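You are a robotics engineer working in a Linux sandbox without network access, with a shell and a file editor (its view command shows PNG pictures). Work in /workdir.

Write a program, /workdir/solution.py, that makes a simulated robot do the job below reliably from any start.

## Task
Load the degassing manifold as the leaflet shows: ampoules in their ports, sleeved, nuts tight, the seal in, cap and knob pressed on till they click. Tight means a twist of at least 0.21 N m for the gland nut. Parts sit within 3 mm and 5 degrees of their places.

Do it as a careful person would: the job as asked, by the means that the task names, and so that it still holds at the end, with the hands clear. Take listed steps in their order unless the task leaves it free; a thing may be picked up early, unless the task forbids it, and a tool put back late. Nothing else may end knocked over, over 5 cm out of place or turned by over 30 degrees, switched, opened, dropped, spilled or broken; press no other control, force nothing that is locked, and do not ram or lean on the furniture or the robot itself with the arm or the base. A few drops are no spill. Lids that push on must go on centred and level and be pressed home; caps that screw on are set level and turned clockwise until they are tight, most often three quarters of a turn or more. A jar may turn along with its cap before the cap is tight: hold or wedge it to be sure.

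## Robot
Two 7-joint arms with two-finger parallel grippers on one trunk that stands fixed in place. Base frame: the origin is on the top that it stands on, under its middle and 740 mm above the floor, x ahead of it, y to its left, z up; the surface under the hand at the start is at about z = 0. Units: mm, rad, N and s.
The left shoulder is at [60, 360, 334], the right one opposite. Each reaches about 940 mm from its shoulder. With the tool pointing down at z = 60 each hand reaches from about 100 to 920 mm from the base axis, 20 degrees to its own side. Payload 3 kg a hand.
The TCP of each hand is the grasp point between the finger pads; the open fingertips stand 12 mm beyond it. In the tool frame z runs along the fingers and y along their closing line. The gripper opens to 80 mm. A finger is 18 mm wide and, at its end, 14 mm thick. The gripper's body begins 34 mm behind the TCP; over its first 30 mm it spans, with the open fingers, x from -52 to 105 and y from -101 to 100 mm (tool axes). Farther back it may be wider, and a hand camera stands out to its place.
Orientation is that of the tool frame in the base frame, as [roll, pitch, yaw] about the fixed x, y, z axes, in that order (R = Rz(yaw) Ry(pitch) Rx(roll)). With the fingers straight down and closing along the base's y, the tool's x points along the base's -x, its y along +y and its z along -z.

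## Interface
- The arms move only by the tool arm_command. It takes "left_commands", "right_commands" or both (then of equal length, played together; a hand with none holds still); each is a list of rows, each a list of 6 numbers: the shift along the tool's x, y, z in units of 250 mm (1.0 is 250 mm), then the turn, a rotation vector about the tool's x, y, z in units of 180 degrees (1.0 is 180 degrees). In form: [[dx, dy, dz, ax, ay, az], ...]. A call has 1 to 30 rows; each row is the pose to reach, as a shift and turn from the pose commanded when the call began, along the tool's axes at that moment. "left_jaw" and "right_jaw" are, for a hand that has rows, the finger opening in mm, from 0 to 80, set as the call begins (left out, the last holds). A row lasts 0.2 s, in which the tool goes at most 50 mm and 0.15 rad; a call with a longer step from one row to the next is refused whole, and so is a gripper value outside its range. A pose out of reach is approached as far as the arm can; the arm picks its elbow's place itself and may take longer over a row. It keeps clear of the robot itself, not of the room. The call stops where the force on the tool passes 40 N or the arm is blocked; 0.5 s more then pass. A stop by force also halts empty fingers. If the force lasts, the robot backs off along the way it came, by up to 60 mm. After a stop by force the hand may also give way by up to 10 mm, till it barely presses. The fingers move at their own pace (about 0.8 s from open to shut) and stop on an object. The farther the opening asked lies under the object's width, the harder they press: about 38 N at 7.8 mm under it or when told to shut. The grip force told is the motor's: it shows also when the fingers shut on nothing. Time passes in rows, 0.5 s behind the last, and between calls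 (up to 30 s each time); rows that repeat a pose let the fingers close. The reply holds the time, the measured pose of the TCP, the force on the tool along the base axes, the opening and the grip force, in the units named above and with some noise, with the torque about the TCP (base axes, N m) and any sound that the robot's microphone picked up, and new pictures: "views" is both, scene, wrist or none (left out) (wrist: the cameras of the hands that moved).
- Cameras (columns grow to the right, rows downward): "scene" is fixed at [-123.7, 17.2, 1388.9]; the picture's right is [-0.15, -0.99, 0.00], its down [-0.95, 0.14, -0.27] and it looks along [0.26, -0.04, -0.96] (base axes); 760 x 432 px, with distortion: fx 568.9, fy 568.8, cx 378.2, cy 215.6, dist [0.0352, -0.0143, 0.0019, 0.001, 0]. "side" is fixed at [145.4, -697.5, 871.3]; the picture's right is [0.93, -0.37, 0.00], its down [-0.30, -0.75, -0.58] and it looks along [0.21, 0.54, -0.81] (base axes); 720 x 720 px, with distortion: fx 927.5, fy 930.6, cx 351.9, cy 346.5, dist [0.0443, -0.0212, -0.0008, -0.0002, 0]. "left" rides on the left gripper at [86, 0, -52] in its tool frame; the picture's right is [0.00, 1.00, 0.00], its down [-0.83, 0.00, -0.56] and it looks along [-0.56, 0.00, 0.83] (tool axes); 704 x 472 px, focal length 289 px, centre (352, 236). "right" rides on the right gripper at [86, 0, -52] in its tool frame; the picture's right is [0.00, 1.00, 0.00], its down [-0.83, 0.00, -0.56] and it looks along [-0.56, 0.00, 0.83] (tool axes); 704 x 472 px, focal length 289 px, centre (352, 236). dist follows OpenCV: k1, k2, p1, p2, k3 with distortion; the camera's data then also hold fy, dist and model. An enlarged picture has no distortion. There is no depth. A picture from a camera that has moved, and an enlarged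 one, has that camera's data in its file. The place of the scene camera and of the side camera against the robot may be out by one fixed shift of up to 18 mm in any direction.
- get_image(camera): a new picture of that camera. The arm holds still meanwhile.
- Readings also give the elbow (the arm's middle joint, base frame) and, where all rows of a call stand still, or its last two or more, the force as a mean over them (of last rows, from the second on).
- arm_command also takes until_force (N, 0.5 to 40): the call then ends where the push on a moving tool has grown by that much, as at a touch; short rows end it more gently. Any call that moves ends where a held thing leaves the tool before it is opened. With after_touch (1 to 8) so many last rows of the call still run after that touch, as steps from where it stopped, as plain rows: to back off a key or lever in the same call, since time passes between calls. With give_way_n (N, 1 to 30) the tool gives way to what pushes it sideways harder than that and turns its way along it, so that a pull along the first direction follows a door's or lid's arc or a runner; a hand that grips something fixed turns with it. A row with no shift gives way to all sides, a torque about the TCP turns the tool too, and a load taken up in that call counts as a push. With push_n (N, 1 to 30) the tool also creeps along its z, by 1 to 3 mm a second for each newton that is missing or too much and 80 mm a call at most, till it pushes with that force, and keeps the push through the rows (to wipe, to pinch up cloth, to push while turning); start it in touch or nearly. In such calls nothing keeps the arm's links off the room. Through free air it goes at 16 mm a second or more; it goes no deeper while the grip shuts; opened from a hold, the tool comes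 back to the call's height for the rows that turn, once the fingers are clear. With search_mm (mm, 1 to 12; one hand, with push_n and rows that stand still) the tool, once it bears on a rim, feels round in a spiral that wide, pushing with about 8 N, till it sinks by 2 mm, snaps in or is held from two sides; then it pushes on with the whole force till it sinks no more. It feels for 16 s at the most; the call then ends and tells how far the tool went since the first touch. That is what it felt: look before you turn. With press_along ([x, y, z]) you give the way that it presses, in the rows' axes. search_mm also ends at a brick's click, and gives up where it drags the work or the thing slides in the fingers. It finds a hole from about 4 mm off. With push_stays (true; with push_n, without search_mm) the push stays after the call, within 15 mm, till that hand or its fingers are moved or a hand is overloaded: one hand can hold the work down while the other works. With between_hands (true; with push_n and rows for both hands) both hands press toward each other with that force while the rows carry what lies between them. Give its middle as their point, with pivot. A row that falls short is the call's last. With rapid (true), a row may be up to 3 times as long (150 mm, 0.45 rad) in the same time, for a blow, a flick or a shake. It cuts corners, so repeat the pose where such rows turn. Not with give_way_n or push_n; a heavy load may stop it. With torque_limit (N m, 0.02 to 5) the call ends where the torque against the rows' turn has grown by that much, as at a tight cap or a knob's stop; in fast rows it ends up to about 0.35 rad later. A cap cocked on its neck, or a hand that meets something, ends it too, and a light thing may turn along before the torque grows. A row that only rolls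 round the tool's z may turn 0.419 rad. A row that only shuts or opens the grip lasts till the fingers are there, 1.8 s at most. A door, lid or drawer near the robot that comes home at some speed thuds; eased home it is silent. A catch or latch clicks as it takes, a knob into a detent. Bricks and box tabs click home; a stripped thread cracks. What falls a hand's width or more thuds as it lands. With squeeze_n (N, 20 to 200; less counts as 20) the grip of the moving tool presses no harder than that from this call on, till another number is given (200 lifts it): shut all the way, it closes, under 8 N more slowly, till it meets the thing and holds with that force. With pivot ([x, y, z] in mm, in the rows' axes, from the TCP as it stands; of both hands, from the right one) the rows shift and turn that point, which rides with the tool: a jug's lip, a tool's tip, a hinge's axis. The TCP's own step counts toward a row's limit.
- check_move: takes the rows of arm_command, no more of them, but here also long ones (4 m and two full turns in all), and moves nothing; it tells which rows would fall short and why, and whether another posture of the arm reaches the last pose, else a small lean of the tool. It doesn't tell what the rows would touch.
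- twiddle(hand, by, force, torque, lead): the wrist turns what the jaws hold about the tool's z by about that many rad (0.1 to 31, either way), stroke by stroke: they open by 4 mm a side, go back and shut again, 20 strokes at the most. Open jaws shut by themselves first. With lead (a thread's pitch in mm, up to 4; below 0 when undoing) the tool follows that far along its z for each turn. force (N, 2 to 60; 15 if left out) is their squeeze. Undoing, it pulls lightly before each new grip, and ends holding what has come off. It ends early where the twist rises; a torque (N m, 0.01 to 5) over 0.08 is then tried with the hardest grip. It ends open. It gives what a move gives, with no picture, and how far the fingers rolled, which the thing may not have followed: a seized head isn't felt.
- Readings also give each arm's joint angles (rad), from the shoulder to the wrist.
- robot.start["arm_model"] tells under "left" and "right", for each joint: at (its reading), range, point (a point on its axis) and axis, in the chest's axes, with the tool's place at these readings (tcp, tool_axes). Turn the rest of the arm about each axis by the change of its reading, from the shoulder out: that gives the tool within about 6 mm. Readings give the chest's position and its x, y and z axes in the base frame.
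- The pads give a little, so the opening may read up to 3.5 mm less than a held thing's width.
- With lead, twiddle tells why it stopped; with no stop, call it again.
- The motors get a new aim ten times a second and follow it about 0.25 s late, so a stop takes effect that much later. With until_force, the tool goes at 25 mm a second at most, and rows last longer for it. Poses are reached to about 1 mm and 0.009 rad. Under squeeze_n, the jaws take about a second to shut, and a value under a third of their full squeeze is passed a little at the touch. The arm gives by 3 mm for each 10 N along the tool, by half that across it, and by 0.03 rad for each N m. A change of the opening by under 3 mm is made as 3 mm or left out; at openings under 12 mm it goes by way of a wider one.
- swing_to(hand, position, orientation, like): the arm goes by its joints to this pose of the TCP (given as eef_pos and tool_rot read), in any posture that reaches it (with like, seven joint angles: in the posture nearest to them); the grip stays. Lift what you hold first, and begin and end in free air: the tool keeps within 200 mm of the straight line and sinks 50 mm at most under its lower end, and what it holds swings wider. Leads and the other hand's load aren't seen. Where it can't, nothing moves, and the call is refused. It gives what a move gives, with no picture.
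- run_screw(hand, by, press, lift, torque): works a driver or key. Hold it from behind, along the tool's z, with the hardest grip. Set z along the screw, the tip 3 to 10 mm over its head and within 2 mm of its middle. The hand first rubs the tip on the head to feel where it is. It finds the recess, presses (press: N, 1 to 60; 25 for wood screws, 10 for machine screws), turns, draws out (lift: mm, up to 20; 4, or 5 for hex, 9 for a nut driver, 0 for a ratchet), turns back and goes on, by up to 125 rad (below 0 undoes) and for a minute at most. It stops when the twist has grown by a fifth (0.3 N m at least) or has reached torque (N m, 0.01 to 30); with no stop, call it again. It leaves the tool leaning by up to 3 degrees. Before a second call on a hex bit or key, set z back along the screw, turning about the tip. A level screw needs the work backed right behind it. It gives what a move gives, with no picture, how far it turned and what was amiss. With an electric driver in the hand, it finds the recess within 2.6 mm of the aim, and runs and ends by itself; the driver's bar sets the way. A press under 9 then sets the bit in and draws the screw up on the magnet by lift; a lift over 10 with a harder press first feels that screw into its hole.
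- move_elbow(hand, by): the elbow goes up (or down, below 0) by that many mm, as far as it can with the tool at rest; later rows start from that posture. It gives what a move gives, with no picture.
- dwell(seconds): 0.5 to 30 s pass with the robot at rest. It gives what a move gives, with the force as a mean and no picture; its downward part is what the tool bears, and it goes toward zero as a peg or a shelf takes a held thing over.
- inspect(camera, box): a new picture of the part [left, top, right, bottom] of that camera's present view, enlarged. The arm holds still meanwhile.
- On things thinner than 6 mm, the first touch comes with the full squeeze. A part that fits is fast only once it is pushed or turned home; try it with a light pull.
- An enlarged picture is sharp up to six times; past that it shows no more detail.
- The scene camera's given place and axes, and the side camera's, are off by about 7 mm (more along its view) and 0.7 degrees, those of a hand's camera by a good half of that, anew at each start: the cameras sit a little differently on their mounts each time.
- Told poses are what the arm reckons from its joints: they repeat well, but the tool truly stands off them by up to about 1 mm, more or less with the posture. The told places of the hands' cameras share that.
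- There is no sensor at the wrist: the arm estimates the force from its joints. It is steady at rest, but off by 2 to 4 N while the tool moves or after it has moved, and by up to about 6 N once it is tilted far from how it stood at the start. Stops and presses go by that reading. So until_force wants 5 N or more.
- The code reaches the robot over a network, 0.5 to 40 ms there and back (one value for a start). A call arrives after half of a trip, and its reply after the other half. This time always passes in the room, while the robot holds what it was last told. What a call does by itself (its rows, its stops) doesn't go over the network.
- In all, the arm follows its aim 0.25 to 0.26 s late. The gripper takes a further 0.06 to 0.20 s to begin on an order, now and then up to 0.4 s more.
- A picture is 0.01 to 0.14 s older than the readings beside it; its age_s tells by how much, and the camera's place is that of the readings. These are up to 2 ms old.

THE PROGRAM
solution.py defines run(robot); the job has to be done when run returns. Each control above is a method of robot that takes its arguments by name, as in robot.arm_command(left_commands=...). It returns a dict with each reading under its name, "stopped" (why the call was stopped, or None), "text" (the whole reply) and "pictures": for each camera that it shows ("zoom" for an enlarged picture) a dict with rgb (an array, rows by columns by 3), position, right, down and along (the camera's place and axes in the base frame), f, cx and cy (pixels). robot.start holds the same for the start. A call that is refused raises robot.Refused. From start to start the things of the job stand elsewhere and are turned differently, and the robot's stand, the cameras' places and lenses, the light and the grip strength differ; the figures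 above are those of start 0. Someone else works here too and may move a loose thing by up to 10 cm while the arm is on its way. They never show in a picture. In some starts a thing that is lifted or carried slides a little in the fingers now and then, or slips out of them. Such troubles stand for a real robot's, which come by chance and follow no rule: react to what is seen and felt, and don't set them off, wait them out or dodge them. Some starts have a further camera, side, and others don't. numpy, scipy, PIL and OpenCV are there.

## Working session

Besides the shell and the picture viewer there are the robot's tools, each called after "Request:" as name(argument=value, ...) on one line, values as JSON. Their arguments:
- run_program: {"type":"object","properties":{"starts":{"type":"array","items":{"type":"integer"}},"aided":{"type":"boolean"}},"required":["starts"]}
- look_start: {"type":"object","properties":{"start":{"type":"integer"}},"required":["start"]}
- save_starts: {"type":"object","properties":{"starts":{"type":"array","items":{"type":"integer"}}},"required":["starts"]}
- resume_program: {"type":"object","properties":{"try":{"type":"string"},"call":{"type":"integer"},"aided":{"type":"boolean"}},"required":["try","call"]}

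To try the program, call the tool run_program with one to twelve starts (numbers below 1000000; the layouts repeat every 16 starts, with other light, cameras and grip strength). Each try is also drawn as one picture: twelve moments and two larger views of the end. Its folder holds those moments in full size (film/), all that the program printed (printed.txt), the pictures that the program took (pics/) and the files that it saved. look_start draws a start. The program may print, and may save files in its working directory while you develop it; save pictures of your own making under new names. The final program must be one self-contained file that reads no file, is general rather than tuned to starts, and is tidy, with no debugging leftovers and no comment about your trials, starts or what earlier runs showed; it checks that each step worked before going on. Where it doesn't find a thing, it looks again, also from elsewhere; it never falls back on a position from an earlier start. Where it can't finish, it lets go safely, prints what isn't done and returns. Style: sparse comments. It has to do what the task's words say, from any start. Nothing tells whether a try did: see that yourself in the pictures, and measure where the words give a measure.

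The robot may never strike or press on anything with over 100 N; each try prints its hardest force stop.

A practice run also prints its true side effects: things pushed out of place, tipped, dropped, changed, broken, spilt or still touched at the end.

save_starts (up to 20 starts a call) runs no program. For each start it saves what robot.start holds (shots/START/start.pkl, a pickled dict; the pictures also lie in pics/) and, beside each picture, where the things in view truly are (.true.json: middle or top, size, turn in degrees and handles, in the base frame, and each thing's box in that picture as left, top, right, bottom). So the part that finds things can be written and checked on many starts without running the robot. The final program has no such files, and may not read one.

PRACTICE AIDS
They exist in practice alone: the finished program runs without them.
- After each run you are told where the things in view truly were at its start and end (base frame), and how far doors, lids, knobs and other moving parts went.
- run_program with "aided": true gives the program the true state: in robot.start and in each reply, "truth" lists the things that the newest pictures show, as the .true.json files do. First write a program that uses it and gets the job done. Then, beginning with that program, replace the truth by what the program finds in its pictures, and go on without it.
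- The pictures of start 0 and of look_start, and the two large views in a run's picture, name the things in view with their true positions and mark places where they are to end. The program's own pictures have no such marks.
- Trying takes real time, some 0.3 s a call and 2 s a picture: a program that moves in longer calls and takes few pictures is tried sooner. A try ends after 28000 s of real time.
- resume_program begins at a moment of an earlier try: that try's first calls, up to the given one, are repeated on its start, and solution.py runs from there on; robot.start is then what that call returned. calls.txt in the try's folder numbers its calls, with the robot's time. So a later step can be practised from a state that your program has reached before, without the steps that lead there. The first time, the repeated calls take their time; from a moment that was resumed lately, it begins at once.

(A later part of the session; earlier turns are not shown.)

```bash
cd /workdir && cat src/a_head.py src/b_arm.py
```

```text
"""Loads the degassing manifold as its leaflet shows, guided by the two hand cameras."""
from collections import namedtuple
from dataclasses import dataclass, replace

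import cv2
import numpy as np
from scipy.sparse.csgraph import dijkstra
from scipy.spatial.transform import Rotation

# Sizes in mm. grip: TCP over the part's foot; entry and seat: its foot as it meets its place and when home;
# doubt: how far over its seat it may read and yet be let go.
Kind = namedtuple("Kind", "colour radius height grip squeeze entry seat doubt push")
KINDS = {
    "ampoule": Kind(None, 6, 64, 45, 20, 54, 38, 6, 7),
    "sleeve": Kind("white", 10, 12, 16, 20, 102, 54, 4, 7),
    "nut": Kind("brass", 15, 23, 20, 30, 102, 51.5, 2.5, 7),
    "seal": Kind("brown", 14, 12, 16.5, 25, 58, 54, 2, 12),
    "cap": Kind("blue", 18, 20, 16, 60, 66, 49, 4, 22),
    "knob": Kind("orange", 15, 18, 16, 60, 66, 54, 4, 24),
}
# What shows of each kind, as radius and height from its foot up. Of an ampoule, that is its band.
PROFILES = {
    "ampoule": [(6.1, 36.9), (6.1, 58.2)],
    "sleeve": [(6.5, 0), (10, 0), (10, 12), (6.5, 12)],
    "nut": [(10.8, 0), (15, 0), (15.5, 23), (6.6, 23)],
    "seal": [(14, 5.3), (14, 7.3), (13.3, 8.3), (7.5, 8.3), (7.5, 12.3), (4.9, 12.3)],
    "cap": [(15.5, 0), (18, 0), (18, 19), (17, 20), (0, 20)],
    "knob": [(4.5, 0.7), (15, 0.7), (15, 16.6), (13, 18.6), (0, 18.6)],
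    "port": [(10.25, 38), (10.25, 54), (7, 54)],
    "gauge": [(15, 55), (15, 58), (8.7, 58)],
    "vent": [(12, 38), (12, 52), (4, 52), (4, 66), (0, 66)],
}
# Places along the manifold, from its middle.
PORTS = (93, 31, -31, -93)
GAUGE, VENT = 155, -155
FITTINGS = {**dict.fromkeys(PORTS, "port"), GAUGE: "gauge", VENT: "vent"}
LEAFLET_COLOURS = ("green", "red", "yellow", "blue")
STEPS = ([("ampoule", colour, along) for colour, along in zip(LEAFLET_COLOURS, PORTS)]
         + [(name, KINDS[name].colour, along) for name in ("sleeve", "nut") for along in PORTS]
         + [("seal", "brown", GAUGE), ("cap", "blue", GAUGE), ("knob", "orange", VENT)])
ONE_WAY_UP = ("nut", "cap", "knob")
NUT_HOME = 47.5
UP, CLOSING = np.array([0.0, 0.0, 1.0]), np.array([0.0, 1.0, 0.0])
CAMERA_PLACE = np.array([86.4, 0, -51.5])
CAMERA_AXES = np.array([[0, 1, 0], [-0.8274, 0, -0.5616], [-0.5616, 0, 0.8274]])


class Mishap(Exception):
    """A step did not work and may be tried again."""


def unit(v):
    return v / np.linalg.norm(v, axis=-1, keepdims=True)


def level(v):
    return unit(v * [1, 1, 0])


def apart(a, b):
    """Distance as seen from above."""
    return np.linalg.norm((a - b)[..., :2], axis=-1)


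def wrap(angle):
    return (angle + np.pi) % (2 * np.pi) - np.pi


def spin(rotvec):
    return Rotation.from_rotvec(rotvec).as_matrix()


def tool_axes(yaw, lean=0.0):
    """Fingers down; at yaw 0 the camera is on the robot's side, and a positive lean raises it."""
    return spin(np.multiply.outer(yaw, UP)) @ np.diag([-1.0, 1, -1]) @ spin([0, lean, 0])


def grid(*axes):
    return np.stack(np.meshgrid(*axes, indexing="ij"), -1).reshape(-1, len(axes)).astype(float)


def placed(points, pose):
    """Points of a thing that stands at pose (x, y, yaw), in the base frame."""
    return np.asarray(points, float) @ spin(pose[2] * UP).T + [pose[0], pose[1], 0]


def block(pose, half_x, half_y, top):
    return placed(grid([-half_x, half_x], [-half_y, half_y], [0, top]), pose)


def ring(radius, z, y=0.0, count=36):
    angle = np.arange(count) * 2 * np.pi / count
    return np.c_[radius * np.cos(angle), y + radius * np.sin(angle), np.full(count, z)]


# Upright solid: a rectangle widened by radius; slope leans its front face back.
Prism = namedtuple("Prism", "x y top radius half_x half_y yaw slope bottom", defaults=(0, 0, 0, 0, -999))
# How an arm stands at the start of a straight move.
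Plan = namedtuple("Plan", "cost arm q position axes opening", defaults=(None,))
# Room that the hand keeps from things and over the bench.
TRAVEL, WORK = (12, 34), (2, 1)


def gap(prisms, points, radii=0.0):
    """Least distance of each set of points (or balls) from the prisms, counted up to 40 mm."""
    radii = np.broadcast_to(radii, points.shape[:-1])
    least = np.full(points.shape[:-1], 40.0)
    for b in prisms:
        dx, dy, z = points[..., 0] - b.x, points[..., 1] - b.y, points[..., 2]
        reach = radii + b.radius + np.hypot(b.half_x, b.half_y) + 40
        near = (z - radii < b.top + 40) & (abs(dx) < reach) & (abs(dy) < reach)
        dx, dy, z = dx[near], dy[near], z[near]
        u, v = dx * np.cos(b.yaw) + dy * np.sin(b.yaw), dy * np.cos(b.yaw) - dx * np.sin(b.yaw)
        u = np.maximum(u - b.half_x, (b.slope * z - u - b.half_x) / np.hypot(1, b.slope))
        v = abs(v) - b.half_y
        side = np.hypot(np.maximum(u, 0), np.maximum(v, 0)) + np.minimum(np.maximum(u, v), 0) - b.radius
        end = np.maximum(z - b.top, b.bottom - z)
        distance = np.hypot(np.maximum(side, 0), np.maximum(end, 0))
        inside = np.minimum(np.maximum(side, end), 0)
        least[near] = np.minimum(least[near], distance + inside - radii[near])
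    return least.min(-1)


def hand_points(opening):
    """Points on the gripper's outside, in the tool frame."""
    half, flanks = opening / 2, grid([-1, 1], np.linspace(-96, 96, 9), [-62, -103])
    flanks[:, 0] *= 27 - abs(flanks[:, 1]) / 11
    return np.vstack([
        flanks,
        grid([-18, -6, 6, 18], np.linspace(-94, 94, 17), [-34]),
        grid([-18, 0, 18], [-101, 101], [-45, -70]),
        grid([-52, -30], [-16, 0, 16], [-44, -79]),
        grid([-11, 0, 11], [-13, 0, 13], [-11, 11]) @ spin([0, -0.6, 0]).T + [91, 0, -67],
        [[45, 0, -82], [65, 0, -74]],
        grid([-9, 0, 9], [-half, half], [12, 2, -8]),
        grid([-6, 6], [-half - 14, half + 14], [12]),
        grid([-9, 0, 9], [-half - 14, half + 14], [8, -8]),
        grid([-11, 11], [-half - 26, half + 26], [-24]),
    ])


def balls(a, b, radius, count):
    return np.c_[np.linspace(a, b, count), np.full(count, radius)]


class Arm:
    """One arm's kinematics and shape, and what it was last told."""

    def __init__(self, start, side):
        model, chest = start["arm_model"][side], np.array(start["chest position"])
        self.side, self.sign = side, 1 if side == "left" else -1
        self.zero = np.array(model["at"])
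        self.low, self.high = np.array(model["range"]).T
        self.points, self.axes = model["point"] + chest, unit(np.array(model["axis"]))
        self.tcp = model["tcp"] + chest
        self.tool = Rotation.from_matrix(np.transpose(model["tool_axes"])).as_matrix()
        self.shoulder, _, upper, elbow, wrist, _, flange = self.points
        s, a, z = self.shoulder, self.axes, self.tool[:, 2]
        fore, plate = a[4] * np.sign(a[4] @ (wrist - elbow)), -self.sign * a[5]
        hand = np.vstack([balls([0, -70, -70], [0, 70, -70], 42, 5), [[93, 0, -65, 20], [0, 0, -10, 30]]])
        hand[:, :3] = hand[:, :3] @ self.tool.T + self.tcp
        links = [
            (0, balls(s - 72 * a[1], s + 72 * a[1], 60, 5)),
            (2, balls(s, upper - 60 * unit(upper - s), 60, 6)),
            (3, balls(elbow - 56 * a[3], elbow + 56 * a[3], 58, 3)),
            (4, balls(wrist - 310 * fore, wrist - 170 * fore, 58, 4)),
            (4, balls(wrist - 150 * fore + 45 * plate, wrist + 78 * plate, 52, 4)),
            (5, balls(wrist, flange - 107 * z, 50, 3)),
            (5, balls(flange - 145 * z, flange - 30 * z, 46, 4)),
            (6, hand),
        ]
        self.link = np.concatenate([[k] * len(b) for k, b in links])
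        self.centres, self.radii = np.hsplit(np.vstack([b for _, b in links]), [3])
        self.radii = self.radii[:, 0]
        self.read(start)
        self.aim = self.pose
        self.mount, self.cast = np.zeros(6), np.ones(3)
        self.held, self.trail = None, []
        position, axes = np.array([[370.0, 330 * self.sign, 550]]), tool_axes(np.zeros(1))
        q = self.solve(position, axes, self.seeds(position, axes, False)[1][:1], 30)[0]
        self.parking = Plan(0, self, q[0], position[0], axes[0])

    def read(self, reply):
        value = lambda name: np.array(reply[f"{self.side}_{name}"], float)
        self.q, self.width = value("joint angles"), float(value("gripper_width"))
        self.pose = value("eef_pos"), Rotation.from_euler("xyz", value("tool_rot")).as_matrix()

    def frames(self, q):
        turn, shift, turns, shifts = np.eye(3), np.zeros(3), [], []
        for axis, point, angle in zip(self.axes, self.points, (q - self.zero).T):
            k, angle = np.cross(np.eye(3), axis), angle[:, None, None]
            joint = np.eye(3) + np.sin(angle) * k + (1 - np.cos(angle)) * (k @ k)
            shift = shift + (turn @ (point - joint @ point)[..., None])[..., 0]
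            turn = turn @ joint
            turns.append(turn)
            shifts.append(shift)
        return np.stack(turns, 1), np.stack(shifts, 1)

    def forward(self, q):
        turns, shifts = self.frames(q)
        return turns[:, 6] @ self.tcp + shifts[:, 6], turns[:, 6] @ self.tool

    def shape(self, q):
        turns, shifts = self.frames(q)
        return (turns[:, self.link] @ self.centres[..., None])[..., 0] + shifts[:, self.link]

    def solve(self, position, axes, q, rounds):
        """Postures for the given tool poses, from the postures q, and which of them were found."""
        middle = (self.low + self.high) / 2
        for _ in range(rounds):
            turns, shifts = self.frames(q)
            tcp = turns[:, 6] @ self.tcp + shifts[:, 6]
            twist = Rotation.from_matrix(axes @ (turns[:, 6] @ self.tool).transpose(0, 2, 1)).as_rotvec()
            error = np.c_[(position - tcp) / 300, twist]
            about = (turns @ self.axes[..., None])[..., 0]
            pivots = (turns @ self.points[..., None])[..., 0] + shifts
            jacobian = np.concatenate([np.cross(about, tcp[:, None] - pivots) / 300, about], 2)
            normal = jacobian.transpose(0, 2, 1) @ jacobian + 3e-4 * np.eye(6)
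            step = (jacobian @ np.linalg.solve(normal, error[..., None]))[..., 0]
            q = middle + wrap(q + step / np.maximum(1, abs(step).max(1, keepdims=True) / 0.4) - middle)
            q[:, 3] = np.maximum(q[:, 3], 0.52)
        return q, abs(error).max(1) < 2e-3

    def seeds(self, position, axes, unusual):
        """Starting postures for each tool pose: the plain one, or many with the elbow and wrist turned."""
        if unusual:
            low, high = [-1.7, -0.3, 0, 1.5, -3, -0.5, 0], [1.7, 1.3, 1, 2.9, 3, 2, 0]
            q = np.random.default_rng(0).uniform(low, high, (40, 7))
            q[:, 2] = -q[:, 0] * (0.5 + q[:, 2] / 2)
        else:
            q = np.array([[-0.7 * turn, 0.3, turn, 2, 0, 0.8, 0] for turn in (0, -0.5, 0.5)])
        index = np.repeat(np.arange(len(axes)), len(q))
        q = np.tile(q, (len(axes), 1))
        out = position[index] - self.shoulder
        q[:, 0] += self.axes[0, 2] * np.arctan2(out[:, 1], out[:, 0])
        rest = self.forward(q)[1].transpose(0, 2, 1) @ axes[index]
        roll = np.arctan2(rest[:, 1, 0] - rest[:, 0, 1], rest[:, 0, 0] + rest[:, 1, 1])
        q[:, 6] = roll * np.sign(self.axes[6] @ self.tool[:, 2])
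        return index, q

    def freedom(self, q):
        return np.minimum(q - self.low, self.high - q).min(-1)


class Planner:
    """Chooses postures and ways that keep the arms off the bench's things and each other."""

    def __init__(self, arms):
        self.arms = arms
        self.trunk = [Prism(0, 0, 60, 52), Prism(-15, 0, 130, 50), Prism(-40, 0, 2000, 45)]
        self.trunk_corners = [np.vstack([ring(45, 0), ring(45, 330)])]
        for arm in arms:
            x, y, _ = arm.shoulder
            self.trunk += [Prism(x, y, 148, 105.5, bottom=28), Prism(x, y, 280, 86), Prism(-16, y, 30, 0, 84, 98)]
            column = np.vstack([ring(70, 0, y), ring(70, 330, y)]) + [x, 0, 0]
            self.trunk_corners += [grid([-100, 68], [y - 98, y + 98], [0, 30]), column]

    def hand_room(self, position, axes, points, things, margins):
        points = points @ axes.transpose(0, 2, 1) + position[:, None]
        room = np.minimum(gap(things, points) - margins[0], gap(self.trunk, points))
        height = points[..., 2].min(1) - margins[1]
        return np.where(height > 0, room, np.minimum(room, height))

    def arm_room(self, arm, q, things, other_parked=False):
        def between(a, mine, b, theirs):
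            distance = np.linalg.norm(a[:, :, None] - b[:, None], axis=-1) - mine[:, None] - theirs
            return distance.min((1, 2))

        other = next(a for a in self.arms if a is not arm)
        beside = other.shape((other.parking.q if other_parked else other.q)[None])
        centres, link, radii = arm.shape(q), arm.link, arm.radii
        outer, hand, inner = (link >= 3) & (link < 6), link == 6, link < 3
        return np.minimum.reduce([
            gap(things, centres[:, outer], radii[outer]) - 12,
            gap(self.trunk, centres[:, outer], radii[outer]),
            (centres[:, outer, 2] - radii[outer]).min(1) - 15,
            between(centres[:, link > 0], radii[link > 0], beside, other.radii) - (12 if other_parked else 22),
            between(centres[:, link > 4], radii[link > 4], centres[:, inner], radii[inner]) - 15,
            between(centres[:, hand], radii[hand], centres[:, link == 4][:, :5], radii[link == 4][:5]) - 5,
        ])

    def options(self, arm, path, axes, opening, things, spared=(), unusual=False):
        """Plans, best first, for a straight path (positions by orientation) that starts in free air.

        Along the path the hand may come close to the things, and the spared ones don't count."""
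        others, points = [b for b in things if b not in spared], hand_points(opening)
        room = self.hand_room(path[0], axes, points, things, TRAVEL)
        for position in path[1:]:
            room = np.minimum(room, self.hand_room(position, axes, points, others, WORK))
        path, axes, room = path[:, room > 0], axes[room > 0], room[room > 0]
        if not len(axes):
            return []
        index, q = arm.seeds(path[0], axes, unusual)
        first, cost = q, 4 / (room[index] + 1.5)
        for step, position in enumerate(path):
            q, found = arm.solve(position[index], axes[index], q, 8 if step else 30)
            first = first if step else q
            keep = found & (arm.freedom(q) > 0.07)
            if not keep.any():
                return []
            index, q, first, cost = index[keep], q[keep], first[keep], cost[keep]
            slack = self.arm_room(arm, q, things, other_parked=True)
            strain = np.maximum(0, np.c_[0.45 - arm.freedom(q), 0.9 - q[:, 3], 0.6 - abs(q[:, 5])]) @ [6, 3, 4]
            cost = cost + (strain + 0.06 * np.maximum(0, 20 - slack)) / len(path) + np.where(slack > 0, 0, np.inf)
        cost += 0.3 * abs(first - arm.q).max(1) + 0.4 * abs(first[:, [2, 4]]).sum(1) + 0.1 * abs(first[:, 6] + 0.8)
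        return [Plan(cost[i], arm, first[i], path[0, index[i]], axes[index[i]], opening)
                for i in np.argsort(cost) if np.isfinite(cost[i])]

    def room(self, arm, q, points, things, margins):
        return np.minimum(self.hand_room(*arm.forward(q), points, things, margins), self.arm_room(arm, q, things))

    def stops(self, arm, goal):
        """Postures that a way from the present one to goal may lead through."""
        between = np.linspace(arm.q, goal, 5)
        position, axes = arm.forward(between)
        position[1:4] = np.linspace(position[0], position[4], 5)[1:4]
        inward = level(arm.shoulder - position)
        stops = [arm.solve(position + lift * UP + pull * inward, axes, between, 15)[0]
                 for lift in (0, 20, 50, 130, 260) for pull in (-120, 0, 120)]
        hubs = grid([arm.q[0], goal[0], -0.3], [-0.5, 0], [0], [2.3], [0], [1.2], [arm.q[6], goal[6]])
        scatter = np.repeat(between, 8, 0) + np.random.default_rng(0).normal(0, 0.35, (40, 7))
        stops = np.vstack(stops + [hubs, scatter] + arm.trail[-4:])
        return stops[arm.freedom(stops) > 0.08]

    def way(self, arm, goal, points, things, refused):
        """The postures to swing through, ending with goal."""
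        def clear(a, b):
            if any(abs(np.r_[a, b] - pair).max() < 0.1 for pair in refused):
                return False
            q = np.linspace(a, b, int(abs(b - a).max() / 0.03) + 3)
            tcp = arm.forward(q)[0]
            if np.linalg.norm(tcp - np.linspace(tcp[0], tcp[-1], len(q)), axis=1).max() > 170:
                return False
            if tcp[:, 2].min() < min(tcp[0, 2], tcp[-1, 2]) - 40:
                return False
            room = self.room(arm, q, points, things, TRAVEL)
            tight_ends = [min(room[i], 0) - 1 + 30 * abs(q - q[i]).max(1) for i in (0, -1)]
            return (room >= np.minimum(0, np.minimum(*tight_ends))).all()

        if clear(arm.q, goal):
            return [goal]
        stops = self.stops(arm, goal)
        nodes = np.vstack([arm.q, goal, stops[self.room(arm, stops, points, things, TRAVEL) > 2]])
        change = abs(nodes[:, None] - nodes)
        tilt = 1 + arm.forward(nodes)[1][:, 2, 2]
        time = 1 + change.max(2) + 0.3 * change.sum(2) + 4 * tilt
        checked = set()
        for _ in range(900):
            before = dijkstra(time, indices=0, return_predecessors=True)[1]
            if before[1] < 0:
                break
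            route = [1]
            while route[0]:
                route.insert(0, before[route[0]])
            for leg in zip(route, route[1:]):
                if leg not in checked and not clear(*nodes[list(leg)]):
                    time[leg] = 0
                    break
                checked.add(leg)
            else:
                return list(nodes[route[1:]])
        raise Mishap("there is no clear way for the arm")
```

```bash
cd /workdir && cat src/e_rig.py; cat tmp/e3.py; cat dev/resume.py; cat tmp/body.py
```

```text
class Rig:
    """The robot's moves and pictures, among the things known to stand on the bench."""

    YAWS = np.arange(24) * np.pi / 12

    def __init__(self, robot):
        self.robot = robot
        self.arms = [Arm(robot.start, side) for side in ("left", "right")]
        self.planner = Planner(self.arms)
        self.bench = Bench(self.planner.trunk_corners)
        self.working = None
        self.shunned = []
        self.lost_at = np.zeros(3)
        self.clicked = self.fallen = False

    def persist(self, action, *arguments, tries=5):
        for attempt in range(tries):
            try:
                self.rise()
                return action(*arguments, attempt)
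            except (Mishap, self.robot.Refused) as problem:
                trouble = problem
                self.note("MISHAP", action.__name__, attempt, problem)
        raise Mishap(trouble)

    def call(self, name, **arguments):
        reply = getattr(self.robot, name)(**arguments)
        for arm in self.arms:
            arm.read(reply)
        self.clicked |= "snap" in reply["text"]
        return reply

    def look(self, arm, points=None):
        """A picture from the hand, enlarged on the given points."""
        if points is None:
            return View(self.robot.get_image(camera=arm.side)["pictures"][arm.side], arm)
        sample = self.robot.start["pictures"][arm.side]
        size = np.array(np.shape(sample["rgb"])[1::-1])
        tcp, axes = arm.pose
        local = ((points - tcp) @ axes - CAMERA_PLACE - arm.mount[:3]) @ CAMERA_AXES.T
        pixels = np.clip(sample["f"] * local[:, :2] / np.maximum(local[:, 2:], 1) + size / 2, 0, size)
        low, high = pixels.min(0), pixels.max(0)
        half = size / 2 * np.clip(((high - low) / size).max(), 0.2, 1)
        middle = np.clip((low + high) / 2, half, size - half)
        box = [int(round(v)) for v in (*(middle - half), *(middle + half))]
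        return View(self.robot.inspect(camera=arm.side, box=box)["pictures"]["zoom"], arm)

    def play(self, arm, rows, end, **options):
        """Runs rows that lead to the pose end, and tells whether the touch that was asked for stopped them."""
        reply = self.call("arm_command", **{f"{arm.side}_commands": np.array(rows).tolist()}, **options)
        short = "out of reach" in reply["text"]
        guided = any(name in options for name in ("until_force", "torque_limit", "push_n"))
        arm.aim = arm.pose if reply["stopped"] or short or "push_n" in options else end
        self.check_grip(arm, reply)
        if short or (reply["stopped"] and not guided):
            self.shunned.append(arm.q)
            raise Mishap(f"the {arm.side} arm was held up")
        return bool(reply["stopped"])

    def slide(self, arm, position, axes=None, step=30, rest=0, **options):
        start, start_axes = arm.aim
        axes = start_axes if axes is None else axes
        shift, turn = (position - start) @ start_axes, Rotation.from_matrix(start_axes.T @ axes).as_rotvec()
        count = int(np.clip(np.ceil(max(np.linalg.norm(shift) / step, np.linalg.norm(turn) / 0.12)), 1, 30 - rest))
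        share = np.minimum(np.arange(1, count + rest + 1) / count, 1)
        return self.play(arm, np.outer(share, np.r_[shift / 250, turn / np.pi]), (position, axes), **options)

    def to_height(self, arm, z, **options):
        return self.slide(arm, np.r_[arm.aim[0][:2], z], **options)

    def roll(self, arm, angle, step=0.41, rest=0, **options):
        """Turns the tool about its own axis; with the fingers down, a positive angle is clockwise."""
        count = max(1, int(np.ceil(abs(angle) / step)))
        share = np.minimum(np.arange(1, count + rest + 1) / count, 1)
        end = arm.aim[0], arm.aim[1] @ spin(angle * UP)
        return self.play(arm, np.outer(share, [0, 0, 0, 0, 0, angle / np.pi]), end, **options)

    def settle(self, arm, **options):
        self.play(arm, np.zeros((1, 6)), arm.aim, **options)

    def jaws(self, arm, opening, **options):
        arm.held = None
        self.settle(arm, **{f"{arm.side}_jaw": float(opening)}, **options)

    def grip(self, arm, width, squeeze):
        """Shuts the fingers and tells whether they hold something that wide."""
        self.jaws(arm, 0, squeeze_n=squeeze)
        for _ in range(3):
            before = arm.width
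            self.settle(arm)
            if abs(arm.width - before) < 0.8:
                break
        return -3.5 < arm.width - width < 2

    def check_grip(self, arm, reply):
        if arm.held and "left the tool" in reply["text"]:
            self.call("dwell", seconds=1)
        if arm.held and arm.width < arm.held.width(CLOSING) - 5:
            arm.held, self.lost_at, self.fallen = None, arm.pose[0], True
            raise Mishap("the part slipped out of the fingers")

    def outline(self, arm):
        """Points on the hand and on what it holds, with room for that to slide."""
        points = hand_points(arm.width)
        return np.vstack([points, arm.held.hull(), arm.held.hull() + 14 * UP]) if arm.held else points

    def plans(self, arm, corners, axes, opening, spared=(), unusual=False):
        """Plans for straight moves from corner to corner, each given once or for each orientation."""
        corners = [np.broadcast_to(corner, (len(axes), 3)) for corner in corners]
        legs = [np.linspace(a, b, 2 + int(np.linalg.norm(b - a, axis=1).max() / 30))[1:]
                for a, b in zip(corners, corners[1:])]
        path = np.vstack([corners[:1]] + legs)
        plans = self.planner.options(arm, path, axes, opening, self.bench.things(), spared, unusual)
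        return [p for p in plans if all(abs(p.q - q).max() > 0.5 for q in self.shunned)]

    def easiest(self, plans):
        return min(plans, key=lambda plan: plan.cost + (plan.arm is not self.working))

    def travel(self, plan):
        arm, refused = plan.arm, []
        if self.working not in (None, arm):
            self.park()
        self.working = arm
        for _ in range(6):
            try:
                way = self.planner.way(arm, plan.q, self.outline(arm), self.bench.things(), refused)
            except Mishap:
                break
            for q in way:
                if not self.swing(arm, q):
                    leg = np.r_[arm.q, q]
                    shares = (0.6, 0.35, 0.8) if abs(q - arm.q).max() > 0.3 else ()
                    if not any(self.swing(arm, arm.q + share * (q - arm.q)) for share in shares):
                        refused.append(leg)
                    break
            else:
                return
        self.shunned.append(plan.q)
        raise Mishap(f"the {arm.side} arm cannot get there")

    def swing(self, arm, q):
        """Goes to a posture, and tells whether the robot took the order."""
        position, axes = (v[0] for v in arm.forward(q[None]))
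        try:
            reply = self.call("swing_to", hand=arm.side, position=position.tolist(), like=q.tolist(),
                              orientation=Rotation.from_matrix(axes).as_euler("xyz").tolist())
        except self.robot.Refused:
            return False
        arm.aim = arm.pose if reply["stopped"] else (position, axes)
        arm.trail.append(q)
        self.check_grip(arm, reply)
        if reply["stopped"]:
            raise Mishap(f"the {arm.side} arm was held up")
        return True

    def rise(self):
        """Takes the working hand straight up until it is free to travel."""
        arm = self.working
        if arm and self.bench.manifold is not None:
            position, axes = arm.aim
            heights = position + grid([0], [0], np.arange(0, 101, 10))
            room = self.planner.hand_room(heights, axes[None], self.outline(arm), self.bench.things(), TRAVEL)
            if room[0] < -3:
                self.slide(arm, heights[np.minimum(room, 0).argmax()], step=12)

    def park(self):
        if self.working:
            self.travel(self.working.parking)
            self.working = None

    def roll_range(self, arm, opening, spared=()):
        """How far the tool can turn back and on about its axis where it stands."""
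        position, axes = arm.aim
        things = self.bench.things()
        others = [b for b in things if b not in spared]
        least, limits = min(self.planner.arm_room(arm, arm.q[None], things)[0], 0) - 3, []
        for step in (-0.1, 0.1):
            turned = axes @ spin(np.outer(np.arange(1, 56) * step, UP))
            q = arm.q + np.outer(np.arange(1, 56) * step * np.sign(arm.axes[6] @ arm.tool[:, 2]), np.eye(7)[6])
            room = self.planner.hand_room(position[None], turned, hand_points(opening), others, (1, 1))
            free = (room > 0) & (self.planner.arm_room(arm, q, things) > least)
            free &= np.minimum(q[:, 6] - arm.low[6], arm.high[6] - q[:, 6]) > 0.5
            free[:np.argmax(free[:8])] = True
            limits.append(step * np.argmin(np.r_[free, False]))
        return limits


class Lookout(Rig):
    """Finds the things on the bench."""

    def hover(self, arms, positions, axes):
        """Takes a hand to whichever of the poses is easiest, and gives its arm."""
        plans = [plan for arm in arms for plan in self.plans(arm, [positions], axes, arm.width)[:1]]
        if not plans:
            raise Mishap("there is no place to look from")
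        self.travel(self.easiest(plans))
        self.settle(self.working)
        return self.working

    def survey(self):
        for arm in self.arms:
            self.to_height(arm, 410, step=45)
        wide, close, manifolds = self.persist(self.overlook), [], []
        for arm in self.arms[::-1]:
            self.persist(self.calibrate, arm)
            manifolds.append(self.bench.manifold)
            close += self.persist(self.scan, arm)
        for view in wide:
            view.correct(view.arm.mount)
        self.bench.manifold = np.mean(manifolds, 0)
        self.bench.refine_fixtures(wide)
        for view in close:
            self.notice(view)
        self.lost_at = self.bench.place(0)
        self.persist(lambda attempt: self.comb(280, False, close))

    def overlook(self, attempt):
        views = []
        for arm in self.arms:
            position = [330 + 50 * attempt, arm.sign * (200 + 80 * (attempt % 2)), 420 + 15 * attempt]
            self.hover([arm], position, tool_axes(np.zeros(1), 0.4))
            picture = self.robot.get_image(camera=arm.side)["pictures"][arm.side]
            arm.cast = colour_cast(picture)
            views.append(View(picture, arm))
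        if not self.bench.find_fixtures(views):
            raise Mishap("the manifold, its rack and its leaflet are not all in sight")
        return views

    def calibrate(self, arm, attempt):
        spots = placed(grid([0, 30], np.linspace(-60, 60, 5) * (1 + attempt % 3), [150]), self.bench.manifold)
        self.hover([arm], np.repeat(spots, 8, 0), tool_axes(np.tile(self.YAWS[::3], 10)))
        self.shunned = [arm.q]
        back, on = self.roll_range(arm, arm.width)
        views = []
        for angle in (back, (on - back) / 2, (on - back) / 2):
            self.roll(arm, angle, rest=2)
            views.append(self.look(arm))
        arm.mount = self.bench.fit_mount(views)
        self.shunned = []

    def scan(self, arm, attempt):
        """Pictures of one side of the bench."""
        x, y, _ = self.bench.manifold
        spots = grid(x + np.array([-20, 20, 60]), y + arm.sign * np.array([100, 170]), [340 + 20 * attempt])
        self.hover([arm], spots, tool_axes(np.zeros(6), 0.35))
        ys = y + arm.sign * np.array([-40, 470])
        return [self.look(arm, grid(xs, ys, [0])) for xs in ((20, x + 30), (x - 30, x + 280))]

    def notice(self, view, thorough=False):
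        if view.arm.held:
            view.hide([view.arm.held.moved(drop * UP).moved(*view.tool).hull() for drop in (0, 7, 14)])
        self.bench.find_parts(view, thorough)

    def gaze(self, spot, height):
        """A picture from over the spot, or from as near to that as a hand can go; None if none can."""
        axes = np.tile(tool_axes(self.YAWS[::2] + np.random.uniform(0, 0.5), 0.4), (6, 1, 1))
        for offset in (20, 70, 130):
            eyes = np.repeat(spot * [1, 1, 0] + ring(offset, height, count=6), 12, 0)
            try:
                return self.look(self.hover(self.arms, eyes - axes @ CAMERA_PLACE, axes))
            except Mishap:
                self.rise()

    def comb(self, height, thorough, views=()):
        """Looks at what the views leave unseen, from where a part was last known outward, until none is missing."""
        spots, scale = grid(*self.bench.extent(20), [12]), 175 / height
        spots = spots[gap(self.bench.fixtures()[1:] + self.planner.trunk, spots[:, None] - 9 * UP) > 9]
        spots = spots[apart(spots, self.lost_at).argsort()]
        for view in views:
            spots = spots[~self.bench.in_sight(view, spots, scale)]
        while len(spots) and self.bench.missing():
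            distance = apart(spots, spots[0])
            view = self.gaze(spots[distance < height - 140].mean(0), height)
            spots = spots[distance > (45 if view else 110)]
            if view:
                self.notice(view, thorough)
                spots = spots[~self.bench.in_sight(view, spots, scale)]
                for part in [p for p in self.bench.loose if not p.upright]:
                    self.look_again(part)

    def search(self):
        for height, thorough in ((280, self.fallen), (215, True)):
            if self.bench.missing():
                self.comb(height, thorough)
        if self.bench.missing():
            raise Mishap("it cannot find the " + " or the ".join(name for name, _ in self.bench.missing()))
        self.fallen = False

    def look_again(self, part):
        """Takes a closer look at a part, and forgets it if it is not there."""
        view = self.gaze(part.middle, 190)
        if view:
            self.bench.identify(view, part)
        elif part in self.bench.loose:
            self.bench.loose.remove(part)


import sys; sys.path.insert(0,'/workdir/tmp')
from ed import *
F='src/f_job.py'
between(F,'    def corner_plans(self','    def free(self','''    def ways_out(self, part):
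        """Shifts along the bench that take a part into the open, the best first."""
        things = [b for b in self.bench.things() if b != part.prism] + self.planner.trunk
        spot, shifts = self.bench.floor(part.middle) + 5 * UP, ring(45, 0, count=24)
        now, then = gap(things, spot[None]), gap(things, spot + shifts[:, None])
        between = gap(things, spot + np.linspace(0, shifts, 8, axis=1))
        clear = between > min(now, KINDS[part.kind].radius + 3) - 0.5
        middle = gap(things, spot + shifts[:, None] / 2)
        return shifts[clear][np.argsort(-(then + middle)[clear])]

    def drag_plans(self, part, shift):
        """Plans to set the shut fingers on a part's top, in its middle or nearer its rim, and draw it by shift."""
        points, plans = hand_points(0), []
        top = part.middle + (part.width(UP) / 2 + 2) * UP
        for lean, outward in grid([0, 0.6, 0.85, 0.95, 1.05], [0, 0.4]):
            axes = tool_axes(np.arange(48) * np.pi / 24, lean)
            touch = top + outward * KINDS[part.kind].radius * unit(shift) - axes @ [-9 * np.sign(lean), 0, 12]
            path = [touch + self.HOVER * UP, touch - 3 * UP, touch + shift - 3 * UP, touch + shift + self.HOVER * UP]
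            for arm in self.arms:
                found = self.plans(arm, path, axes, 0, [part.prism]) or self.plans(arm, path, axes, 0, [part.prism], True)
                plans += [plan._replace(cost=plan.cost + 3 * outward) for plan in found[:1]]
        return plans

    def drag(self, plan, part, shift):
        plan, part = self.approach(plan, part)
        arm = plan.arm
        self.jaws(arm, 0, squeeze_n=20)
        self.lower(plan)
        self.slide(arm, arm.aim[0] - 7 * UP, step=1, until_force=7)
        self.note("touch", arm.pose[0] - plan.position + self.HOVER * UP, self.robot.last[arm.side + "_ft_force"])
        self.slide(arm, arm.aim[0] - 1.5 * UP, rest=1)
        self.note("press", arm.pose[0] - plan.position + self.HOVER * UP, self.robot.last[arm.side + "_ft_force"])
        self.slide(arm, arm.aim[0] + shift, step=4, until_force=25)
        self.note("drawn", arm.pose[0] - plan.position + self.HOVER * UP, self.robot.last[arm.side + "_ft_force"])
        self.slide(arm, plan.position + shift, step=14)
        self.jaws(arm, 44)
        self.bench.loose = [p.moved(shift) if p is part else p for p in self.bench.loose]
        self.fallen = True
        self.notice(self.look(arm), True)

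''')
sub(F,'''        choices = choices or [plan for arm in self.arms for plan in self.corner_plans(arm, part)]
''','')
sub(F,'''            return self.pick(self.easiest(choices), part)
''','''            return self.pick(self.easiest(choices), part)
        for shift in self.ways_out(part)[:6]:
            choices = self.drag_plans(part, shift)
            if choices:
                self.note("drag", part, shift, self.easiest(choices), self.easiest(choices).q)
                return self.drag(self.easiest(choices), part, shift)
''')
sub(F,'''        self.jaws(arm, plan.opening)
        view = self.look(arm)''','''        self.jaws(arm, plan.opening or 44)
        view = self.look(arm)''')
sub(F,"points, plans = hand_points(0), []\n        top = part.middle + (part.width(UP) / 2 + 2) * UP","top, plans = part.middle + (part.width(UP) / 2 + 2) * UP, []")
"""usage: resume.py RUN CALL body.py  -> solution.py that continues from that call with the bench as last logged; body uses `job`."""
import sys,pickle,glob,base64,numpy as np
run,call,body=sys.argv[1],int(sys.argv[2]),open(sys.argv[3]).read()
L=pickle.load(open(f'/workdir/runs/{run}/log.pkl','rb')); e=next((e for e in L if e['n']>call),L[-1])
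st=pickle.load(open(f"/workdir/shots/{int(run.split('start')[1])%16}/start.pkl",'rb'))
last={x['side']:x for x in L if x['n']<=e['n']}
state=dict(model=st['arm_model'],fix=e['fix'],loose=e['loose'],fitted=e['fitted'],arms={s:(x['mount'],x['cast']) for s,x in last.items()},step=e['step'],
           f={s:next(x['pic']['f'] for x in L if x['side']==s and x['by']=='calibrate') for s in last})
src=''.join(open(f).read() for f in sorted(glob.glob('/workdir/src/[a-z]_*.py')))+open('/workdir/dev/log.py').read()
src+=f'''
import base64
S=pickle.loads(base64.b64decode({base64.b64encode(pickle.dumps(state))!r}))
def run(robot):
    robot=Spy(robot); robot.start=dict(robot.start,arm_model=S['model'],pictures={{s:dict(rgb=np.zeros((472,704,3)),f=f) for s,f in S['f'].items()}})
    job=Job(robot); b=job.bench; b.manifold,b.rack,b.leaflet=S['fix']; b.loose=[Part(*p) for p in S['loose']]; b.fitted=[Part(*p) for p in S['fitted']]
    for a in job.arms:
        a.mount,a.cast=S['arms'][a.side]
        if np.linalg.norm(a.pose[0]-a.parking.position)>30: job.working=a
    if S['step']: job.to_do=list(STEPS[STEPS.index(S['step'][0]):])
    try: body(job,robot)
    except Exception: print(traceback.format_exc()[-900:])
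    pickle.dump(LOG,open('log.pkl','wb'))
def body(job,robot):
    b=job.bench; left,right=job.arms
'''+''.join('    '+l+'\n' for l in body.split('\n'))
open('/workdir/solution.py','w').write(src)
part=min(b.loose,key=lambda p:min(apart(p.middle,a.shoulder) for a in job.arms)); print(part)
for k in range(3):
    try:
        job.rise(); job.free(min(b.loose,key=lambda p:apart(p.middle,part.middle)))
    except Mishap as e: print('MISHAP',e)
    if job.working.held: print('held',job.working.held); job.set_down(job.arms); break
print(open('out.txt').read()[-2500:])
```

```bash
cd /workdir && cat tmp/dz6.py; cat tmp/ed.py; cat dev/log.py; grep -n "" runs/045_start82/calls.txt | sed -n 140,152p | cut -c1-150; grep -n "" runs/045_start66/calls.txt | sed -n 174,184p | cut -c1-150
```

```text
import sys; sys.path.insert(0,'/workdir/tmp')
from dz3 import *
gap=g.gap
def variants(self,part):
    kind=KINDS[part.kind]; things=[b for b in self.bench.things() if b!=part.prism]+self.planner.trunk
    spot=self.bench.floor(part.middle); top=part.width(UP); out=[]
    yaws=np.arange(96)*np.pi/48; L=20
    back=-g.level(tool_axes(yaws,.5)[:,:,2])
    now=gap(things,spot[None]+5*UP); way=spot+5*UP+np.linspace(0,L*back,6,axis=1)
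    ok=(gap(things,way)>min(now,kind.radius+3)-.5)
    if not ok.any(): return out
    back=back[ok]
    for mode,opening in (('pinch',80),('pinch',2*kind.radius+8),('drag',0),('drag7',0)):
        for lean in (0.6,0.85,0.95,1.0,1.05,1.1):
            A=tool_axes(yaws[ok],lean); tip=A@[-9,0,12]
            if opening:
                z=1.5-(hand_points(opening)@A[0].T)[:,2].min(); edge=z+tip[0,2]
                if edge>top-4: continue
                front=min(top-1.5-edge,18*np.sin(lean))/np.tan(lean)-1.5
                low=spot+edge*UP-tip+front*back
            else: low=spot+(top+3)*UP-tip+(.4 if mode=='drag' else .7)*kind.radius*back
            for arm in self.arms:
                P=self.plans(arm,[low+L*back+55*UP,low+L*back,low]+([] if opening else [low-4*UP,low-4*UP+L*back]),A,opening,[part.prism],True)
                if P: out.append((mode,opening,lean,L,round(P[0].cost,1))); break
    return out
def one(a):
    n,p,q=a; p,q=g.Part(*p),g.Part(*q); j,early=setup(n,p,q); return variants(j,q)
if __name__=='__main__':
    A,R=pickle.load(open('/workdir/tmp/dz3.pkl','rb')); A=[a for a,r in zip(A,R) if r[0]==2]
    Z=np.array([0,0,1.]); A+=[(2,('cap','blue',np.array([229,418,0.]),Z),('cap','blue',np.array([164,384,0.]),Z)),(2,('sleeve','white',np.array([57,231,0.]),Z),('sleeve','white',np.array([7,250,0.]),Z))]
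    with Pool(2) as P: V=P.map(one,A,2)
    for a,v in zip(A,V):
        q=a[2][2]; best={}
        for m in v: best.setdefault(m[:2],m[2])
        if v: print(a[0],a[2][0],np.round(q[:2]).astype(int),round(np.hypot(q[0]-60,abs(q[1])-360)),' '.join(f'{k[0]}{k[1] or ""}:{l}' for k,l in best.items()),end=' | ')
    print(); print(len(A),{m:sum(any(x[0]==m for x in v) for v in V) for m in ('pinch','drag','drag7')},sum(bool(v) for v in V))
def sub(path, a, b):
    path='/workdir/'+path; s=open(path).read(); assert s.count(a)==1,(path,a,s.count(a)); open(path,'w').write(s.replace(a,b))
def between(path, a, b, new):
    path='/workdir/'+path; s=open(path).read(); assert s.count(a)==1,(path,a,s.count(a)); i=s.index(a); j=s.index(b,i+1) if b else len(s); open(path,'w').write(s[:i]+new+s[j:])

import pickle, time, traceback, sys
OUT = open('out.txt', 'w'); LOG = []
np.set_printoptions(precision=2, suppress=True, linewidth=200)
class Spy:
    def __init__(s, robot): s.r = robot; s.start = robot.start; s.Refused = robot.Refused; s.n = 0; s.t = 0; s.last = None
    def __getattr__(s, name):
        def f(**k):
            s.n += 1
            try: r = getattr(s.r, name)(**k)
            except s.Refused as e:
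                print(s.n, 'REFUSED', name, {a: np.round(b, 2) for a, b in k.items() if a in ('position', 'like')}, e, file=OUT, flush=True); raise
            s.t = r.get('time', s.t); s.last = r
            extra = [l for l in r['text'].split('\n') if l and not l.startswith(('left_', 'right_', 'left joints', 'right joints', 'chest', 'time'))]
            if 'passed its limit' in r['text'] or 'blocked' in r['text']:
                h = 'left' if 'left hand' in r['text'] else 'right'
                print(s.n, 'FORCE', name, [l[:260] for l in extra if 'stopped' in l], *[np.array(r[h + x]) for x in ('_eef_pos', '_joint angles', '_ft_force')], 'goal', np.array(k.get('like', 0)), file=OUT)
            extra = [l[:70] for l in extra if 'by as much as was asked' not in l and 'by the amount asked' not in l and 'stops so far' not in l]
            if name not in ('get_image', 'inspect') and extra: print(s.n, s.t, name, extra, file=OUT, flush=True)
            return r
        return f
Part.__repr__ = lambda p: f'<{p.colour} {p.kind} {np.round(p.foot, 1)} {np.round(p.axis, 2)}>'
Arm.__repr__ = lambda a: a.side
Plan.__repr__ = lambda p: f'<{p.arm} cost {p.cost:.1f} at {np.round(p.position)} z {p.axes[:, 2]} y {p.axes[:, 1]} open {p.opening}>'
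Rig.note = lambda s, *a: print(s.robot.n, s.robot.t, *a, file=OUT, flush=True)
def hook(cls, name, before=None, after=None):
    old = getattr(cls, name)
    def new(s, *a, **k):
        if before: before(s, *a, **k)
        r = old(s, *a, **k)
        if after: after(s, r, *a, **k)
        return r
    new.__name__ = name; setattr(cls, name, new)
def logged(s, r, arm, points=None):
    pic = dict(list(s.robot.last['pictures'].values())[0]); pic['rgb'] = cv2.imencode('.png', np.asarray(pic['rgb']))[1]; b = s.bench
    t = lambda p: p and (p.kind, p.colour, p.foot, p.axis)
    LOG.append(dict(n=s.robot.n, by=sys._getframe(2).f_code.co_name, pic=pic, side=arm.side, pose=arm.pose, q=arm.q, width=arm.width, truth=s.robot.last.get('truth'), cast=arm.cast, mount=arm.mount,
                    held=t(arm.held), step=s.to_do[:1], fix=(b.manifold, b.rack, b.leaflet), loose=[t(p) for p in b.loose], fitted=[t(p) for p in b.fitted]))
hook(Rig, 'look', after=logged)
hook(Job, 'load', lambda s, *a: s.note('== load', *a, 'cpu', round(time.process_time(), 1)))
hook(Rig, 'swing', after=lambda s, r, arm, q: s.note('  swing', r, arm.side, np.round(arm.aim[0]), q))
hook(Lookout, 'survey', after=lambda s, r: s.note('survey', s.bench.manifold, s.bench.rack, s.bench.leaflet, [a.mount for a in s.arms], *s.bench.loose, 'missing', s.bench.missing(), sep='\n') if 0 else s.note('survey', s.bench.manifold, s.bench.rack, s.bench.leaflet, [a.mount for a in s.arms], s.bench.loose, 'missing', s.bench.missing()))
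hook(Lookout, 'gaze', lambda s, *a: s.note('gaze', *a, s.bench.missing()))
hook(Lookout, 'look_again', lambda s, p: s.note('  again', p, 'missing', s.bench.missing()))
hook(Handling, 'approach', after=lambda s, r, plan, part: s.note('approach', part, r[1], r[0]))
hook(Handling, 'put', after=lambda s, r, plan, there: s.note('put', there, plan))
hook(Handling, 'pick', after=lambda s, r, plan, part: s.note('picked', plan.arm.held, plan.arm.width))
plain_run = run
def run(robot):
    try: plain_run(Spy(robot)); print('END', file=OUT, flush=True)
    except Exception as e:
        print('FAILED', traceback.format_exc(), file=OUT, flush=True); print('FAILED', repr(e))
    pickle.dump(LOG, open('log.pkl', 'wb'))
140:140 220.4 s swing_to
141:141 221.3 s arm_command
142:142 221.3 s get_image
143:143 228.3 s swing_to
144:144 229.6 s swing_to
145:145 232.1 s swing_to
146:146 232.8 s arm_command
147:147 232.8 s get_image
148:148 237.6 s swing_to
149:149 238.5 s arm_command
150:150 238.5 s get_image
151:151 243.1 s swing_to
152:152 243.8 s arm_command
174:174 280.4 s swing_to
175:175 282.8 s swing_to
176:176 283.5 s arm_command
177:177 283.5 s get_image
178:178 287.4 s swing_to
179:179 288.1 s arm_command
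180:180 288.1 s get_image
181:181 291.5 s swing_to
182:182 292.3 s arm_command
183:183 292.3 s get_image
184:184 296.0 s swing_to
```

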